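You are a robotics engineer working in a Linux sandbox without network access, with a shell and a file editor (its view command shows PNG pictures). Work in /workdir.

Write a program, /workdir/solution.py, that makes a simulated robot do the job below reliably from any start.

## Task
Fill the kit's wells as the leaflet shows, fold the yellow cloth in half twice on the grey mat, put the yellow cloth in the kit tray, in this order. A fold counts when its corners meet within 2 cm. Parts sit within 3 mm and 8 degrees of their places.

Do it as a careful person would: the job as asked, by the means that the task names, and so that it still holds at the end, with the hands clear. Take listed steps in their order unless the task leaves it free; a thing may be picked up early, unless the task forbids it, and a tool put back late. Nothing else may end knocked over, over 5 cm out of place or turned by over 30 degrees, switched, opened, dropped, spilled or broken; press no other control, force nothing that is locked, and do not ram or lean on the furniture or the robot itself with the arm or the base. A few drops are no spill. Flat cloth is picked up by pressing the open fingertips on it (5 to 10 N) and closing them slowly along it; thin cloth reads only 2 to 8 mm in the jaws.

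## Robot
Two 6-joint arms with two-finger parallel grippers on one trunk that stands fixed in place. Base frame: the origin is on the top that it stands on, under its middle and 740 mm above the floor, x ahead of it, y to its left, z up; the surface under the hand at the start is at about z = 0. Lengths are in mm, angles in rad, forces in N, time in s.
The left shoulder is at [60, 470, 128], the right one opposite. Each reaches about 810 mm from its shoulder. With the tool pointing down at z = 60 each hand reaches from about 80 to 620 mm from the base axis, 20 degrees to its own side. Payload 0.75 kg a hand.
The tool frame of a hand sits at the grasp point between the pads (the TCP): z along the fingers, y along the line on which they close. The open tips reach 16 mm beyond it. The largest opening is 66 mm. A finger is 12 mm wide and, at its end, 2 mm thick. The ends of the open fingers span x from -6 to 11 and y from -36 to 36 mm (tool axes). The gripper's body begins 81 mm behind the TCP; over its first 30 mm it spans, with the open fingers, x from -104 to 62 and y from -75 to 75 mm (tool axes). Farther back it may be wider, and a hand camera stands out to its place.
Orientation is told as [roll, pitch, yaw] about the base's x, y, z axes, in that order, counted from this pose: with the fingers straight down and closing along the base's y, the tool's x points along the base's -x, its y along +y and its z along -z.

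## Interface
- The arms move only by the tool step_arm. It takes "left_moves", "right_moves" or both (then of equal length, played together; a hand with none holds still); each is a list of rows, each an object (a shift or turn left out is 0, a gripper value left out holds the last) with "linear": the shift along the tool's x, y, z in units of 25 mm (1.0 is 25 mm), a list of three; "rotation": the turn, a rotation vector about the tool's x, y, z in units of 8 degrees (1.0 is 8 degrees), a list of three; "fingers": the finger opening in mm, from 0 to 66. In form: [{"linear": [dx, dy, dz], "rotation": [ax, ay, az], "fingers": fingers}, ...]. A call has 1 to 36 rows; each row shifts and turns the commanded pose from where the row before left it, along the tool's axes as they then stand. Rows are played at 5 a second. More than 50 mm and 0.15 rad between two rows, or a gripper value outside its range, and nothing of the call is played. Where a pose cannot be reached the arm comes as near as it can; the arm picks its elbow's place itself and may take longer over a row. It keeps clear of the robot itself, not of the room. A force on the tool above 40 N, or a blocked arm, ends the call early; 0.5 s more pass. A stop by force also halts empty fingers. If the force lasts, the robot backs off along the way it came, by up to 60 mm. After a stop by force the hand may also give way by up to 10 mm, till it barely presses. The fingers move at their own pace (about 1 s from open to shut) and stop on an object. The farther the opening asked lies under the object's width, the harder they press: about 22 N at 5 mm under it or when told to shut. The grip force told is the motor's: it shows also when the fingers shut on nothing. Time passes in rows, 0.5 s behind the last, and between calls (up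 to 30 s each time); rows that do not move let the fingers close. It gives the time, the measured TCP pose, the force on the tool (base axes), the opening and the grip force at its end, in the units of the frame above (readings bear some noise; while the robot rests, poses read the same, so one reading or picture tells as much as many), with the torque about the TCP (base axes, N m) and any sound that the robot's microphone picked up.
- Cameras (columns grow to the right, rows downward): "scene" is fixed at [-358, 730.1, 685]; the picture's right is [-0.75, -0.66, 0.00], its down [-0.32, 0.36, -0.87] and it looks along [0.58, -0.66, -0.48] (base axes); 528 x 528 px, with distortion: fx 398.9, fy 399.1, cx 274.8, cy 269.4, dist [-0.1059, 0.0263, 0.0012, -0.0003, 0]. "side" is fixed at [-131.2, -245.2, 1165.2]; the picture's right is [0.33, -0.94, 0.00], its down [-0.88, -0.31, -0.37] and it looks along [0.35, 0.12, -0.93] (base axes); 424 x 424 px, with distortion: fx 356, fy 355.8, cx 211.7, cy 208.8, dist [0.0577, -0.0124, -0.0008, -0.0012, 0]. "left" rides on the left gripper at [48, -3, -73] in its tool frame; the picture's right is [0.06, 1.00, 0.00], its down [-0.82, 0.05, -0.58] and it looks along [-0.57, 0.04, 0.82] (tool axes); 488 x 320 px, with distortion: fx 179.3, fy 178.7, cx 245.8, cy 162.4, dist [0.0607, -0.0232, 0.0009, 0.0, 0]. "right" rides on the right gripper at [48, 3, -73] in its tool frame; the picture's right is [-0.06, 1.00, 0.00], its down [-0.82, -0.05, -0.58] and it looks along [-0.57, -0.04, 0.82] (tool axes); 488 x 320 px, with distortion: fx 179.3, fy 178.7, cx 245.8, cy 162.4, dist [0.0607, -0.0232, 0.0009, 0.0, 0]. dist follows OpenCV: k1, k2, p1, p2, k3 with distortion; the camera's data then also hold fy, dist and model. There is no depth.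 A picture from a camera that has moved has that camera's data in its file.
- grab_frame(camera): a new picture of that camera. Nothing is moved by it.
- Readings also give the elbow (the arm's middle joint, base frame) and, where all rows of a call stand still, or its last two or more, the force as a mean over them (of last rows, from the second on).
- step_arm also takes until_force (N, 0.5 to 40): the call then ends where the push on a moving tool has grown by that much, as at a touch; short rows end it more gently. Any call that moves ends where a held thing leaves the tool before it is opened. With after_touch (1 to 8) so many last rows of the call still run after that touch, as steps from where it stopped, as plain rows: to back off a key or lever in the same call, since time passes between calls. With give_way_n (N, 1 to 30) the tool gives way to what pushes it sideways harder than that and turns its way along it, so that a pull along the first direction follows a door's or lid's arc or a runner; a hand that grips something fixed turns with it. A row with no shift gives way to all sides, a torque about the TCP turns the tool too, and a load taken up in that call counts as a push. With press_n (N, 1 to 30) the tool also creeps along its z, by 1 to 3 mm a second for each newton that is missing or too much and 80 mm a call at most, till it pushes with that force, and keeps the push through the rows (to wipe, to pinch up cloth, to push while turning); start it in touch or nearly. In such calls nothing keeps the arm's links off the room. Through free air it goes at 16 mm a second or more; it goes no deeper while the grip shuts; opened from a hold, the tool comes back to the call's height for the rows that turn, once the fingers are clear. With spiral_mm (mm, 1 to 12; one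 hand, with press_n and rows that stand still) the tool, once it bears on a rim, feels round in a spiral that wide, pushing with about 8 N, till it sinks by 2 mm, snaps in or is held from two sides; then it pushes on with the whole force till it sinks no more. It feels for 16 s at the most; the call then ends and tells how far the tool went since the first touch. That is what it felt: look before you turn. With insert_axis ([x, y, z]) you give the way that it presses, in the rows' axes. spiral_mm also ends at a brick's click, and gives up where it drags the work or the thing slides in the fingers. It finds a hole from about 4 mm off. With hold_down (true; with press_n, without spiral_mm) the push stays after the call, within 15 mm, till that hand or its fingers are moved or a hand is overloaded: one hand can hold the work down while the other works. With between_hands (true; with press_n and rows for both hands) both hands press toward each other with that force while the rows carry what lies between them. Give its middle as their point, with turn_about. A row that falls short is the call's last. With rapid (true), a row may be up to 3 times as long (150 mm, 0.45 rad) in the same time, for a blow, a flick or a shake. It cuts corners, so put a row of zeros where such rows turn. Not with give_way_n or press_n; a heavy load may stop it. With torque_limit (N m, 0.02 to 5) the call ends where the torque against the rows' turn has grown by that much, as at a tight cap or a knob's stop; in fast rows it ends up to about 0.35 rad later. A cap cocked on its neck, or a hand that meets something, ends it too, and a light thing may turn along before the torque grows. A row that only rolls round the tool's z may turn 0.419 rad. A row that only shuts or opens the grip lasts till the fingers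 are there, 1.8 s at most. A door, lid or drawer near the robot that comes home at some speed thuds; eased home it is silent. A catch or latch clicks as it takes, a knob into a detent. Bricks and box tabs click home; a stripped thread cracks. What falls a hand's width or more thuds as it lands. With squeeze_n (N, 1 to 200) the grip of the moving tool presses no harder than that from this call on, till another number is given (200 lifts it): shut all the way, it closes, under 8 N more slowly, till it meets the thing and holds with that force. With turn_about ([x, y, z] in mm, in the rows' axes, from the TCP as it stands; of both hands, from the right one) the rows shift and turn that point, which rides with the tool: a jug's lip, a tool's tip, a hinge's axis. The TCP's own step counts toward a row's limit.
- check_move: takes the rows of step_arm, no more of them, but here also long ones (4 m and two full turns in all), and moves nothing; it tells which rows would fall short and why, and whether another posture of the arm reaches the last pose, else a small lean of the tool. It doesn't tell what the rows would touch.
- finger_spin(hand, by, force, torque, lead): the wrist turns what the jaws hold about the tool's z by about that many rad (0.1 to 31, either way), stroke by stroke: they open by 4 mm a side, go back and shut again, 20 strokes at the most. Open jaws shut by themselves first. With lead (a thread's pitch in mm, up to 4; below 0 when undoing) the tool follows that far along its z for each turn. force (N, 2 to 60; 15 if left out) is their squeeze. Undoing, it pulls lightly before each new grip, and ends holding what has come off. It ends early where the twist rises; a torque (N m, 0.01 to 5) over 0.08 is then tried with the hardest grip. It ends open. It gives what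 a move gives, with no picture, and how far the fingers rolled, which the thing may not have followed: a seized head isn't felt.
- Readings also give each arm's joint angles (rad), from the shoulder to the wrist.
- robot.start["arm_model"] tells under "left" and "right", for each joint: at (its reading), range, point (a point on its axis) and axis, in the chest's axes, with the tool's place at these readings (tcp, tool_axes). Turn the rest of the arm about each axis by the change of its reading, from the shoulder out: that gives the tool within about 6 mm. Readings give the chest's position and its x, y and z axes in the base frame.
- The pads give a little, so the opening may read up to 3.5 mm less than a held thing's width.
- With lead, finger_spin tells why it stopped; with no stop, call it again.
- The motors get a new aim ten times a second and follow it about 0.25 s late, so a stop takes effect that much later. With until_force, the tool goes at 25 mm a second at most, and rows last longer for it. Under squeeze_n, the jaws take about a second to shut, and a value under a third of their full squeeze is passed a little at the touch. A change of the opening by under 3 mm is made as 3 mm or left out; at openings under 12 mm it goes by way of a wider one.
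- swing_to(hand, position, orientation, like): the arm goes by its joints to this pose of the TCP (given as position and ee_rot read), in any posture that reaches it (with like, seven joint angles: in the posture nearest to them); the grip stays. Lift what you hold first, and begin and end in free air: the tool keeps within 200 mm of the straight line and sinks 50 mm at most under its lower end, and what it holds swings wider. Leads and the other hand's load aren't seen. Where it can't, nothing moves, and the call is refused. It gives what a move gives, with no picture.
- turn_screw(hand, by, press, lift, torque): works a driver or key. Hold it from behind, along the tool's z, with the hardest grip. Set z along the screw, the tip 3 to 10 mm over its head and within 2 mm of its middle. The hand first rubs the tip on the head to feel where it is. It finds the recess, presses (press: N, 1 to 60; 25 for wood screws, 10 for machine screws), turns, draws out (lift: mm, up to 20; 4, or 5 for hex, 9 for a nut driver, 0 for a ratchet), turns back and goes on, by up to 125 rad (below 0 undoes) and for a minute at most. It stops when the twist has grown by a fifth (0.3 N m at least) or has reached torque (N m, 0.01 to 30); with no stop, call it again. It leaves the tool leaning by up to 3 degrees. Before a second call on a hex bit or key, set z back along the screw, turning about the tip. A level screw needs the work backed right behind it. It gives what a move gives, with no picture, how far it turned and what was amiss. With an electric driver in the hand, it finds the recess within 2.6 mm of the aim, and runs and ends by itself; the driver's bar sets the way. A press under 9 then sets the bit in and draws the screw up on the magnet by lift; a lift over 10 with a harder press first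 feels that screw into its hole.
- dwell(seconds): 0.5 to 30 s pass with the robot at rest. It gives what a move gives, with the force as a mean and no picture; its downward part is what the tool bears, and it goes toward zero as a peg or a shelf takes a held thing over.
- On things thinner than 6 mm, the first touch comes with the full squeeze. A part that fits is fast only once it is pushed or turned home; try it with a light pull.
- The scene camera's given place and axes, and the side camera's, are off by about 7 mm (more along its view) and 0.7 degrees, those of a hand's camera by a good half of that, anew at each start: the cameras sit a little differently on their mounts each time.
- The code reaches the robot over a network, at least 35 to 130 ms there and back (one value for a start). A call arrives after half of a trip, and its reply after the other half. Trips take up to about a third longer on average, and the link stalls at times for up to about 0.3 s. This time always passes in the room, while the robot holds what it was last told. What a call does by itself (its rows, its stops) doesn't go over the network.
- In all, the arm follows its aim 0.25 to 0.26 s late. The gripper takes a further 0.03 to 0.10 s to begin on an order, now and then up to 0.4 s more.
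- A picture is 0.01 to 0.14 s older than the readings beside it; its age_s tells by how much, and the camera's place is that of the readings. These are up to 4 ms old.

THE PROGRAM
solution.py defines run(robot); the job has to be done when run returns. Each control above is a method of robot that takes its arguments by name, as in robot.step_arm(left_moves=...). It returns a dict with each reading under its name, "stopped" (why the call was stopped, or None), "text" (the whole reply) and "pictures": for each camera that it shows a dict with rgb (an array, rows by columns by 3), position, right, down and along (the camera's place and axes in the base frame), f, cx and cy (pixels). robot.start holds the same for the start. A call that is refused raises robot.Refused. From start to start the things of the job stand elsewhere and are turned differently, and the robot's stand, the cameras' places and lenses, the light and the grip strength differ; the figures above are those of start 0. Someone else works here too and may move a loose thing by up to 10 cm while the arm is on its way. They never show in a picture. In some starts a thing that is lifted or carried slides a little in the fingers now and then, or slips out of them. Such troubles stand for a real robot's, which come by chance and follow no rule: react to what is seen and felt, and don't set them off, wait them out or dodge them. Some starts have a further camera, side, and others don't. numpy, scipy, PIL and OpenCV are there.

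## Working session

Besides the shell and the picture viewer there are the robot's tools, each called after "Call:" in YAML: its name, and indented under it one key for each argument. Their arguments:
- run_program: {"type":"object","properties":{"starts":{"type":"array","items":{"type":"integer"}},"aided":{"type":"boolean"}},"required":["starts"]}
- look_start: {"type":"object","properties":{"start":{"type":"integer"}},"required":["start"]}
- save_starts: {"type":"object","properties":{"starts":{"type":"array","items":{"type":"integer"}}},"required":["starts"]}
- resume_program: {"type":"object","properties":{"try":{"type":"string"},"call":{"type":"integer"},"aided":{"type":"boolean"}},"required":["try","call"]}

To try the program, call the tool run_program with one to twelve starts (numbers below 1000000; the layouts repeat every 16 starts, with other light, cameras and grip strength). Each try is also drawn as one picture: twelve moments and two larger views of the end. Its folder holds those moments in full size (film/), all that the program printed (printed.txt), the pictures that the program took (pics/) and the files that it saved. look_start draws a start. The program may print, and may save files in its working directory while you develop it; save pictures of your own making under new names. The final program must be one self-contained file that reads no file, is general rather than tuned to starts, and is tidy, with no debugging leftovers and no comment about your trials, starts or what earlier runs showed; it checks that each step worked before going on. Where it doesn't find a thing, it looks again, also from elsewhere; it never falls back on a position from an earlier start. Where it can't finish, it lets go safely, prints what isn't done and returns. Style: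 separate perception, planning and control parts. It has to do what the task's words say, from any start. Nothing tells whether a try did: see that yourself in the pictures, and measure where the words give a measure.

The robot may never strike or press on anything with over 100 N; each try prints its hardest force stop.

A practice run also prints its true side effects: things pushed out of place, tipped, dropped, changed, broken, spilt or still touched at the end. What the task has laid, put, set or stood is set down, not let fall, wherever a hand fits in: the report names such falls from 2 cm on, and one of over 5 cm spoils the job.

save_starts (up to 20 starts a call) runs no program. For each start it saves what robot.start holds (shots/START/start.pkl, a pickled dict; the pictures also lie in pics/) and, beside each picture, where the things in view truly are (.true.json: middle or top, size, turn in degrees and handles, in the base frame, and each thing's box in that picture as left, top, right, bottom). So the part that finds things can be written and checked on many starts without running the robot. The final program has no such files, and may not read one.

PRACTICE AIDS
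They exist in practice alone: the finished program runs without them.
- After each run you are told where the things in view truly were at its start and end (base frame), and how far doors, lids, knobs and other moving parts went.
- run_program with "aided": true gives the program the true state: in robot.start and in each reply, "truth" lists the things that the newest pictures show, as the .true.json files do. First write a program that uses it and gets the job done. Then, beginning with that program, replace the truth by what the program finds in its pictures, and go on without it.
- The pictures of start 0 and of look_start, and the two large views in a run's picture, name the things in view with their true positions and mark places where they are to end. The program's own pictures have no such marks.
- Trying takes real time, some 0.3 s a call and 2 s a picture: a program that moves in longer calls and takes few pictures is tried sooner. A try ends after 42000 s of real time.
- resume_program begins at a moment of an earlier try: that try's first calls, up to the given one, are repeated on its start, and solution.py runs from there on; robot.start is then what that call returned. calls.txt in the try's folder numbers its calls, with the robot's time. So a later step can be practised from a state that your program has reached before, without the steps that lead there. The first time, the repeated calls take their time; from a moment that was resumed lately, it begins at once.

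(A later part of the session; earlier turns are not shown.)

```bash
cd /workdir; cat > dev/f2reg.py <<'E'
import re,glob,sys,ast,numpy as np
np.set_printoptions(precision=2,suppress=True,linewidth=200)
rows=[]
for f in sorted(sum((glob.glob(f'/workdir/runs/{r}_start*/log.txt') for r in sys.argv[1:]),[])):
    S=pin=None
    for l in open(f):
        m=re.search(r'RESULT first fold pairs (\[.*?\]) C (\[\[.*?\]\])',l)
        if m: S=np.array(ast.literal_eval(m.group(2)),float)
        m=re.search(r'second fold pinch (\[\[.*?\]\]) (\[\[.*?\]\]) (\[.*?\])',l)
        if m: pin=[np.array(ast.literal_eval(x),float) for x in m.groups()]
        m=re.search(r'RESULT second fold pairs (\[.*?\]) C (\[\[.*?\]\]) ([\d.]+) \| seen \d+ (\[.*\]) ([\d.]+) ([\d.]+)',l)
        if m and pin:
            pairs,C,top,s,sk,st=[ast.literal_eval(x) for x in m.groups()]; C=np.array(C,float); P,H,g=pin
            o=np.lexsort((-(P[:,2]+S[:,2]),P[:,0]<0)); P,C,T=P[o],C[o],S[o]
            if sk>5.5: continue
            rows.append((f.split('/')[-2][9:],o[0],T[1,1]-T[0,1],T[2,1]-T[3,1],T[0,0]-T[1,0],T[0,2],T[2,2],H[0,2],*g,P[0,0]-P[1,0],P[3,0]-P[2,0],*(C[0]-C[1])[:2],*(C[2]-C[3])[:2],*(C[3]-C[1])[:2],top,pairs[-1]))
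print('start c  lead trail across zTb zTt | zL gL gR | pinch lead trail | Tb xy | Tt xy | halves xy | top max')
for r in sorted(rows,key=lambda r:r[2]): print(r[0],r[1],*[f'{x:4.0f}' for x in r[2:7]],'|',*[f'{x:4.1f}' for x in r[7:10]],'|',*[f'{x:4.0f}' for x in r[10:12]],'|',*[f'{x:4.0f}' for x in r[12:]])
A=np.array([r[2:] for r in rows],float); names='lead trail across zTb zTt zL gL gR plead ptrail Tbx Tby Ttx Tty hx hy top max'.split()
A=A[(A[:,10]<22)&(A[:,10]>-2)]; R=np.corrcoef(A.T); print(len(A),dict(zip(names,A.mean(0).round(1).tolist())))
for k in (10,12,14,17): print(names[k],dict(zip(names,R[k].round(2).tolist())))
E
python3 dev/f2reg.py 039 040 041 042
```

```text
start c  lead trail across zTb zTt | zL gL gR | pinch lead trail | Tb xy | Tt xy | halves xy | top max
144 1   -8    4   -2   14    4 | 14.0  4.8  4.5 |   -6    0 |   13    2    3    0   -4   -2   19   18
167 1   -8   10   -1   12    6 | 13.0  4.6  5.1 |  -11    4 |   15   -4    0    4    0   -4   19   19
156 1   -6    2   -2    2    2 | 13.0  4.9  3.1 |   -8    1 |   14    2    5   -4   -6    4   18   20
179 1   -6    4    0    7    3 | 15.0  5.5  3.1 |   -7    4 |   13    2    3   -4    0    4   16   13
185 1   -6    2    1   15    4 | 12.0  5.3  3.1 |   -7    0 |   15    9   -1   -1    1   -5   23   22
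176 1   -5    2   -2   11    5 | 11.0  4.5  3.0 |   -5    1 |   12    1    0   -1   -5    3   19   19
183 1   -5    2   -4    9    4 | 11.0  5.0  4.3 |   -6    2 |   15   -2    2   -1    1    1   18   16
159 1   -4    1    2    6    4 |  8.0  4.4  3.0 |   -5    0 |   13   -1    5    0   -3    2   18   17
162 1   -4    2   -3    7    2 | 14.0  4.8  3.6 |   -5   -2 |   14   -3    8    1   -3    1   21   17
181 1   -4    1   -1    8    1 | 15.0  4.1  3.2 |   -4    1 |   12    3    3   -5   -4    4   17   16
143 1   -3   -1    3   20    4 | 14.0  4.7  3.0 |   -2   -6 |   12   -2    6   -4   -2    0   18   17
155 1   -3    2    3    3    3 | 10.0  4.8  5.2 |   -3    0 |   10   -1   14   -8   -5    2   21   16
158 1   -3    0    2   18    5 |  8.0  4.6  3.6 |   -4    0 |   17   -5    3   -2    0    3   17   20
161 1   -3   -1   -1    5    4 | 11.0  4.8  4.0 |   -4   -5 |    9   -1    3    0   -7   -5   27   16
167 1   -3    4    2    3    5 | 16.0  5.9  6.2 |   -2    1 |    9    0    3   -3   -1   -1   19   12
174 1   -3   -2    2    3    9 | 12.0  6.0  3.1 |   -2   -3 |   10   -2    2    1    0    1   17   15
156 1   -2   -2    0    6    3 |  7.0  4.3  3.1 |   -2   -4 |    7    1    2    2  -12   10   21   21
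162 1   -2    0   -2    9    3 | 10.0  4.9  3.2 |   -3   -3 |   12    1    5   -3   -1   -3   17   14
168 1   -2    2    0    8    2 | 15.0  6.2  4.9 |   -2    0 |   11    3    0    0   -2    2   18   14
170 1   -2    0    2    3    2 | 13.0  3.6  2.9 |   -3   -3 |   15   -1    4   -1   -3    3   22   18
180 1   -2    1   -5    1   12 | 14.0  4.7  3.4 |   -2    0 |   13   -5   -2    1   -4    1   22   24
154 1   -1   -1   -2    5    2 |  8.0  5.2  4.6 |   -1   -4 |    6    0    7   -4   -1    2   19    8
155 1   -1    1    0   10    2 | 14.0  4.8  3.0 |   -2    0 |   10    0    5   -2   -4    3   16   15
159 1   -1   -1    4   17    4 | 11.0  5.1  4.4 |   -1   -2 |    5    2    3   -2   -2    0   13   11
165 1   -1    1   -2    6    3 | 15.0  4.2  3.1 |   -2   -1 |   11   -3    1    1   -5   -3   20   16
175 1   -1   -2    3   13    6 | 16.0  6.2  4.8 |   -1   -4 |    3    1    2   -1   -3   -1   13   10
177 1   -1    0    3    6    5 | 12.0  4.8  3.7 |    0    0 |   10   -3    2    2   -8    4   20   20
182 0   -1   -1    1    4    4 | 11.0  4.8  4.4 |   -3   -2 |    8   -2    4    2  -10    5   19   21
141 1    0   -2    0    7    2 | 16.0  4.4  3.0 |   -3  -18 |   12   -4   18   -8   -1    1   27   19
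150 0    0    1   -3    3    1 | 11.0  4.6  4.9 |   -3    3 |    9   -4   -3    1   -7    2   18   20
164 1    0   -4    0   12    3 | 15.0  4.3  4.6 |    2   -2 |    7    2   12  -10    0   -1   26   17
166 0    0    4    2    6    2 | 15.0  4.0  2.3 |   -1    5 |   17   -5   -6    3    1    2   32   25
186 1    0    0    1    5    2 | 14.0  6.0  4.8 |    0   -2 |    2    3    0    0    2   -1   13    7
146 1    1   -4    2    9    2 | 14.0  3.6  3.2 |   -1   -6 |   11    0    7    2   -4   -6   18   16
148 1    1   -1    3   13    3 | 11.0  4.3  3.2 |   -2   -2 |   10    0    2    0   -3    0   19   14
149 1    1   -2    0    8    1 | 16.0  5.0  4.5 |   -2   -4 |   11   -3   18  -11   -1   -1   25   21
157 0    1   -6    0    4    5 | 13.0  3.9  4.5 |   -1   -7 |   12   -2    6    3   -3   -2   18   16
160 0    1    1    2   10    1 | 14.0  4.8  2.9 |   -1    3 |   11   -2   -3    4    1   -8   17   13
163 1    1   -2    0   13    5 | 13.0  4.7  3.1 |    0   -6 |    6    9   10   -8   -2   -6   29   24
170 1    1   -3   -1    4    3 | 12.0  4.2  3.1 |    0   -6 |   11   -2    4    1   -4    1   20   16
174 1    1   -6    0   12    2 | 14.0  4.2  2.9 |   -1   -7 |   10    1    4   -4   -5   -2   20   16
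184 1    1    0    1    5    3 | 16.0  4.7  4.2 |    0    0 |    4    0    0   -2    0   -1   14    7
140 0    2   -4    1    2    1 | 12.0  4.2  3.1 |    0   -3 |    9   -4    3    0   -7    2   18   17
151 0    2   -3    1   10    2 |  8.0  4.4  5.2 |    2   -5 |    8   -2    2    1   -6    3   20   16
168 1    2   -4   -1    5    6 | 13.0  5.7  5.4 |    1   -4 |    5   -2    3    2    1   -2   13   10
173 1    2   -4   -1    5    2 | 14.0  4.6  4.0 |    0   -5 |   16   -4    5    2    0   -4   17   16
158 0    3    3   -1   12    1 | 10.0  4.3  3.6 |    3    9 |    2   -1  -15    6   -2    4   23   22
147 0    4    6   -1    2    3 | 15.0  3.9  3.9 |    2    7 |   17   -7   -7   -1    6   -6   20   19
151 0    4   -3   -2    9    1 | 13.0  4.8  5.2 |    4   -3 |   14   -9    5   -6    1   -4   24   16
166 0    4   -7    2    4    3 | 11.0  4.6  4.8 |    1   -9 |    7   -3    9    2   -2   -3   23   10
160 0    5   -3    0   11    2 |  7.0  4.8  2.9 |    3   -5 |    6   -5    6    0   -7   -3   16   14
142 0    7    6    0    8    4 | 13.0  4.4  3.1 |    2   11 |   39   -2  -14    4   12  -11   26   41
169 0   32   -2  -30    5    6 | 12.0  5.1  5.5 |   16   -3 |   -3  -23    2   -1  -23  -19   22   32
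51 {'lead': -1.1, 'trail': -0.3, 'across': 0.1, 'zTb': 7.9, 'zTt': 3.3, 'zL': 12.5, 'gL': 4.7, 'gR': 3.8, 'plead': -2.0, 'ptrail': -1.8, 'Tbx': 10.4, 'Tby': -1.0, 'Ttx': 3.4, 'Tty': -1.1, 'hx': -2.6, 'hy': -0.1, 'top': 19.5, 'max': 16.4}
Tbx {'lead': -0.38, 'trail': 0.37, 'across': -0.23, 'zTb': -0.03, 'zTt': 0.03, 'zL': 0.15, 'gL': -0.33, 'gR': -0.3, 'plead': -0.48, 'ptrail': 0.18, 'Tbx': 1.0, 'Tby': -0.3, 'Ttx': 0.01, 'Tty': -0.02, 'hx': 0.24, 'hy': -0.07, 'top': 0.25, 'max': 0.48}
Ttx {'lead': -0.01, 'trail': -0.45, 'across': 0.12, 'zTb': 0.0, 'zTt': -0.09, 'zL': 0.07, 'gL': 0.01, 'gR': 0.1, 'plead': -0.06, 'ptrail': -0.72, 'Tbx': 0.01, 'Tby': 0.07, 'Ttx': 1.0, 'Tty': -0.69, 'hx': -0.12, 'hy': -0.06, 'top': 0.18, 'max': -0.11}
hx {'lead': 0.07, 'trail': 0.24, 'across': 0.0, 'zTb': 0.13, 'zTt': 0.04, 'zL': 0.41, 'gL': 0.22, 'gR': 0.15, 'plead': 0.07, 'ptrail': 0.21, 'Tbx': 0.24, 'Tby': -0.05, 'Ttx': -0.12, 'Tty': -0.16, 'hx': 1.0, 'hy': -0.5, 'top': -0.01, 'max': -0.24}
max {'lead': -0.17, 'trail': 0.25, 'across': -0.22, 'zTb': 0.05, 'zTt': 0.12, 'zL': -0.06, 'gL': -0.44, 'gR': -0.39, 'plead': -0.22, 'ptrail': 0.19, 'Tbx': 0.48, 'Tby': -0.09, 'Ttx': -0.11, 'Tty': 0.0, 'hx': -0.24, 'hy': 0.19, 'top': 0.64, 'max': 1.0}
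```

```bash
cd /workdir; ls; wc -l src/*.py final.py
```

```text
dev
exps
final.py
old
pics
runs
shots
solution.py
src
start0
   254 src/10_geometry.py
    55 src/20_parts.py
   217 src/30_views.py
   201 src/35_scene.py
   133 src/40_find_parts.py
   167 src/45_find_cloth.py
   225 src/50_paths.py
   443 src/55_cloth_plans.py
   273 src/60_control.py
   150 src/65_grips.py
    49 src/80_job.py
   168 src/82_kit.py
   108 src/84_cloth.py
  2410 final.py
  4853 total
```

```bash
cd /workdir; cat src/84_cloth.py src/80_job.py src/65_grips.py
```

```text
# ======================================================================================
# The job: the cloth
# ======================================================================================

class Cloth:
    """Opens and folds the cloth and lays it in the tray, judging from its outline after each move what has to come next."""

    FORM_AFTER = {"pull": SHEET, "spread away": SHEET, "spread near": SHEET, "first fold": STRIP, "peel": STRIP, "second fold": PACKET}
    MOST_MOVES = 60

    def __init__(self, driver, scene, outline):
        self.driver, self.scene, self.outline = driver, scene, outline
        self.grips, self.planner = Grips(driver, scene), ClothPlanner(driver.arms, scene)
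        self.form, self.spoilt, self.made, self.left_at = SHEET, False, [], []
        self.moves_left = self.MOST_MOVES
        self.look(outline.centre)

    def fold_twice(self):
        self.work_till(lambda: self.form == PACKET and not self.spoilt)

    def stow(self):
        """Lays the packet in the tray, and tells whether its folds have held."""
        self.work_till(lambda: self.spoilt or self.outline.lies_in_bay(self.scene.tray))
        return not self.spoilt

    def work_till(self, is_done):
        failures, shifted = 0, False
        while self.moves_left:
            self.moves_left -= 1
            moves = list(itertools.islice(self.planner.next_moves(self.outline, self.form, self.spoilt, self.made, self.left_at), failures + 1))
            if not moves:
                if self.spoilt or self.form == SHEET:
                    raise Unfinished("the hands can't get at the cloth")
                self.spoilt = True
                continue
            move, spot = moves[-1], self.outline.centre
            LOG("MOVE", move.kind, round(merit_of(move.sweeps)), {n: (s.poses[0](TIP), np.round(s.poses[0].R[:, 2] * 100), np.round(s.poses[-1].R[:, 2] * 100)) for n, s in move.sweeps.items()})
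            try:
                self.grips.approach(move.sweeps)
                shifted = not shifted and any(self.outline.has_moved(self.driver.look(name)) for name in move.sweeps)
                if not shifted:
                    self.make(move)
                    failures, spot = 0, move.middle
            except Hindered as reason:
                LOG("HINDERED", reason)
                failures += 1
            self.look(spot)
            self.spoilt = self.form != SHEET and (self.spoilt or not self.outline.has_form(self.form))
            if is_done():
                return
        raise Unfinished("the cloth doesn't come to lie as it should")

    def make(self, move):
        try:
            self.grips.drag(move) if move.is_drag else self.grips.lay(move)
        except Hindered:
            self.grips.give_up(move.sweeps)
            raise
        self.form = self.FORM_AFTER.get(move.kind, self.form)
        self.made = [move.kind] if self.spoilt else self.made + [move.kind]
        self.left_at = [move.sweeps[name].poses[-1](TIP) for name in sorted(move.sweeps)]

    def look(self, spot):
        """Finds the cloth's outline round a spot; looks on where it goes out of sight, and elsewhere if it isn't there."""
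        views, elsewhere, unsure = [], list(SEARCH_SPOTS), 0
        while unsure < 3:
            name = "right" if spot[1] < -100 else "left"
            self.grips.park(OTHER[name])
            for pose in cloth_lookouts(self.driver.arms[name], spot, {SHEET: 150, STRIP: 90}.get(self.form, 70)):
                with contextlib.suppress(Hindered):
                    self.driver.swing(self.scene, name, pose, FULL_GAP)
                views.append(self.driver.look(name))
            self.outline = Outline(views, self.scene, spot, 400, 2)
            if self.outline.area < 0.05 * CLOTH_SIDE ** 2:
                if not elsewhere:
                    raise Unfinished("the cloth can't be found")
                spot, views = elsewhere.pop(), []
            elif self.outline.sure.mean() > 0.97:
                break
            else:
                spot, unsure = self.outline.points[~self.outline.sure].mean(0), unsure + 1
        LOOKED(self, len(views))


# ======================================================================================
# The job as a whole
# ======================================================================================

def run(robot):
    driver, undone = Driver(robot), ["fill the wells", "fold the cloth twice", "put the folded cloth in the tray"]
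    try:
        scene, outline = survey(driver)
        kit = Kit(driver, scene)
        kit.fill()
        undone.pop(0)
        cloth, stowed = Cloth(driver, scene, outline), False
        while not stowed:
            cloth.fold_twice()
            kit.check_tray()
            stowed = cloth.stow()
        print("Done: the wells are filled, and the cloth is folded twice and lies in the tray.")
    except Exception as reason:
        LOG(__import__("traceback").format_exc())
        print(f"Not done: {', '.join(undone)}.  Reason: {reason}.")
        with contextlib.suppress(robot.Refused):
            driver.retire()


# ======================================================================================
# The job: getting to know the table
# ======================================================================================

# Poses from which the hands look the table over, high above all on it: x, y, z, yaw and pitch in degrees.
SURVEY = [{"left": (270, 300, 300, -30, 10), "right": (230, -270, 300, 0, 15)},
          {"left": (340, 330, 240, 10, 20), "right": (330, -400, 250, -10, 20)},
          {"left": (290, 260, 190, -50, -10), "right": (330, -330, 200, 55, 10)},
          {"left": (240, 230, 260, -90, 5), "right": (230, -290, 165, 90, 5)},
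          {"left": (250, 240, 170, -150, 10), "right": (250, -170, 165, 115, 15)},
          {"left": (290, 200, 190, -115, -15), "right": (270, -100, 230, 60, 10)},
          {"left": (280, 70, 170, -95, -10), "right": (230, -230, 165, 30, 15)},
          {"left": (170, 70, 200, -60, -5), "right": (190, -300, 190, -15, -15)}]


def look_over(driver, rise):
    """Takes both hands through the survey's poses, raised by rise; gives their views and sets their cameras' mounts by them."""
    for name, arm in driver.arms.items():
        arm.errors = np.zeros_like(arm.errors)
        driver.synchronise(name)
    driver.move({name: Pose(at_height(hand.pose.p - 30 * X, max(hand.pose.p[2], 280)), hand.pose.R) for name, hand in driver.hands.items()},
                gaps=dict.fromkeys(driver.hands, FULL_GAP))
    views, mounts = [], {name: [] for name in driver.hands}
    for stop in SURVEY:
        driver.move({name: tool_pose(spot[:3] + rise * Z, spot[3] * DEG, spot[4] * DEG) for name, spot in stop.items()}, rest=1)
        for name in stop:
            views.append(driver.look(name))
            mounts[name].append(driver.hands[name].read.inverse() * views[-1].read_pose)
    for name, arm in driver.arms.items():
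        arm.mount = Pose(np.mean([m.p for m in mounts[name]], 0), Rotation.from_matrix([m.R for m in mounts[name]]).mean().as_matrix())
    for view in views:
        arm = driver.arms[view.hand]
        view.joints = arm.read_joints(view.read_pose * arm.mount.inverse())
    return views


def survey(driver):
    """Finds the things on the table and calibrates the arms on them; gives the scene and a rough outline of the cloth."""
    for rise in (0, 25, 50):
        views = look_over(driver, rise)
        scene = calibrate(driver.arms, views)
        if scene:
            found = {part: search_part(views, part, scene) for part in PARTS}
            LOG("parts", [pose and pose.p for pose in found.values()])
            scene.parts = {part: pose for part, pose in found.items() if pose}
            return scene, Outline(views, scene, scene.mat.p, 500, 4)
    raise Unfinished("the mat and the tray can't be made out")


class Grips:
    """The hands as they drag, pinch, carry and release the cloth."""

    def __init__(self, driver, scene):
        self.driver, self.scene, self.hands = driver, scene, driver.hands

    def park(self, name):
        """Takes a hand out of the other's way; that one gives way first if it has to."""
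        try:
            if norm(self.hands[name].goal.p - PARKS[name].p) > 30:
                self.driver.swing(self.scene, name, PARKS[name], FULL_GAP)
        except Hindered:
            for each in (OTHER[name], name):
                self.driver.swing(self.scene, each, PARKS[each], FULL_GAP)

    def approach(self, sweeps):
        """Brings the hands above their first stops."""
        if "right" not in sweeps:
            self.park("right")
        elif norm((self.hands["left"].goal.p - sweeps["right"].poses[0].p)[:2]) < 300:
            self.park("left")
        for name in sorted(sweeps, reverse=True):
            self.driver.swing(self.scene, name, sweeps[name].poses[0].shifted(HOVER * Z), sweeps[name].gap)

    def hover(self, sweeps, height):
        goals = {name: sweep.poses[0].shifted(height * Z) for name, sweep in sweeps.items()}
        if any(norm(self.hands[name].goal.p - goal.p) > 1 for name, goal in goals.items()) and self.driver.move(goals, speed=120):
            raise Hindered("a hand met something")

    def set_down(self, sweeps, tolerance, force):
        """Presses the fingertips on the cloth with a force; with none, they just stand at their height."""
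        above = {name: sweep.poses[0].shifted(12 * Z) for name, sweep in sweeps.items()}
        self.hover(sweeps, 32)
        for name in sweeps:
            self.hands[name].accept()
        if self.driver.move(above, speed=50):
            raise Hindered("a hand met something")
        self.driver.settle(above, tolerance=tolerance, tries=4, upright=0 if force else 1)
        self.driver.move({name: sweep.poses[0] for name, sweep in sweeps.items()}, speed=25)
        LOG("touch", *[f"{name[0]} {(sweep.poses[0].inverse()(self.hands[name].pose(TIP)) - TIP) * [1, -sweep.side, -1]}" for name, sweep in sweeps.items()])
        if force:
            self.driver.press(sweeps, force)
        else:
            self.driver.settle({name: sweep.poses[0] for name, sweep in sweeps.items()}, tolerance=1.6, upright=1.6)
            LOG("stands", *[f"{name[0]} {self.hands[name].pose(TIP) - sweep.poses[0](TIP)}" for name, sweep in sweeps.items()])

    def drag(self, move):
        """Draws the cloth along under the fingertips."""
        self.set_down(move.sweeps, 3.0, move.force)
        self.driver.move({name: sweep.poses[1] for name, sweep in move.sweeps.items()}, speed=60)
        self.driver.relax()
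        self.lift(move.sweeps)

    def lay(self, move):
        """Grasps the cloth, takes it through the stops and lets go."""
        if move.kind == "second fold":
            self.pinch_in_turn(move.sweeps, move.force)
        elif move.kind == "stow":
            self.clasp(move.sweeps, move.force)
        elif move.force:
            self.pinch(move.sweeps, move.force)
        else:
            self.skim(move.sweeps, np.inf if move.kind == "peel" else 3.55)
        SNAP(move.kind + " pinch")
        self.carry(move.sweeps, slice(1, move.summit + 1))
        SNAP(move.kind + " hang")
        self.carry(move.sweeps, slice(move.summit + 1, None))
        self.driver.settle({name: sweep.poses[-1] for name, sweep in move.sweeps.items()}, tolerance=1.5, tries=2, upright=1)
        SNAP(move.kind + " land")
        self.let_go(move.sweeps, PACKET_DRAW if move.kind == "second fold" else DRAW_OFF)
        SNAP(move.kind + " left")

    def pinch(self, sweeps, force):
        """Presses the open fingertips on the cloth and shuts them along it."""
        self.set_down(sweeps, 1.0, force)
        self.driver.shut_slowly(sweeps)
        self.check_hold(sweeps)

    def skim(self, sweeps, thickest):
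        """Shuts the fingers a little lower each time till they have a good hold, which so is on the top layer alone."""
        self.set_down(sweeps, 1.0, 0)
        names = list(sweeps)
        while names:
            self.driver.shut_slowly(names)
            LOG("skim", *[f"{name[0]} z {self.hands[name].pose(hand_points(8))[:, 2].min():.1f} gap {self.hands[name].gap}" for name in names])
            names = [name for name in names if self.hands[name].gap < 1.75 and self.hands[name].goal(TIP)[2] > -2.5]
            if names:
                self.driver.grip({name: sweeps[name].gap for name in names})
                self.driver.move({name: self.hands[name].goal.shifted(-Z) for name in names}, speed=20)
        self.check_hold(sweeps)
        if max(self.hands[name].gap for name in sweeps) > thickest:
            raise Hindered("a hand has caught more than the top layer")

    def pinch_in_turn(self, sweeps, force):
        """Pinches the closed edge and draws it on, so that the table's drag arches both layers up to the open edge, and shuts on them there."""
        right, left = sweeps["right"], sweeps["left"]
        self.hover(sweeps, 45)
        self.pinch({"right": right}, force)
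        raised = right.poses[0].shifted(ARCH_HEIGHTS["right"] * Z)
        self.driver.move({"right": [raised, right.poses[1]], "left": [self.hands["left"].goal, left.poses[1].shifted(40 * Z)]}, 40, {"left": ARCH_GAP})
        SNAP("tent")
        self.driver.move({"left": left.poses[1]}, speed=50)
        self.driver.settle({"left": left.poses[1]}, tolerance=1.5, tries=2, upright=1)
        SNAP("tent down")
        self.driver.shut_slowly(["left"])
        self.check_hold(sweeps)

    def clasp(self, sweeps, force):
        """Slides the outer finger along the table under a fold that lies before the inner one, and shuts on it."""
        self.set_down(sweeps, 1.2, 0)
        self.driver.press(sweeps, force, thickness=0)
        SNAP("clasp down")
        self.driver.slide_fingers({name: sweep.side for name, sweep in sweeps.items()}, 0)
        self.driver.await_shut(sweeps)
        self.check_hold(sweeps)

    def check_hold(self, names):
        self.driver.relax()
        LOG("pinched", *[f"{name[0]} {round(self.hands[name].force[2])}N gap {self.hands[name].gap}" for name in names])
        if min(self.hands[name].gap for name in names) < 0.7:
            raise Hindered("a hand has missed the cloth")

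    def carry(self, sweeps, stops):
        """Takes the hands through some of their stops together, to the end even if the cloth slips from one."""
        routes = {name: sweep.poses[stops] for name, sweep in sweeps.items()}
        for _ in range(4):
            if not self.driver.move(routes, speed=105):
                return
            passed = min(np.argmin([norm(pose.p - self.hands[name].pose.p) for pose in route]) for name, route in routes.items())
            routes = {name: route[passed:] for name, route in routes.items()}

    def let_go(self, sweeps, draw):
        """Opens the hands a little and draws them on by some way, so that the pinched ridge leans or falls over as a fold."""
        self.driver.grip({name: self.hands[name].gap + RELEASE_GAP for name in sweeps})
        self.driver.move({name: self.hands[name].goal.shifted(3 * Z - draw * sweep.side * unit(sweep.poses[-1].R[:, 1] * [1, 1, 0]))
                          for name, sweep in sweeps.items()}, speed=60)
        self.lift(sweeps)

    def give_up(self, sweeps):
        """Smooths out what the hands have pinched, and leaves them clear of it."""
        self.driver.relax()
        holding = [name for name in sweeps if self.hands[name].holds]
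        if holding:
            self.driver.slide_fingers(dict.fromkeys(holding, 0), max(sweep.gap for sweep in sweeps.values()) + 4)
        self.lift(sweeps)

    def lift(self, names):
        self.driver.move({name: self.hands[name].goal.shifted(70 * Z) for name in names}, speed=80)
```

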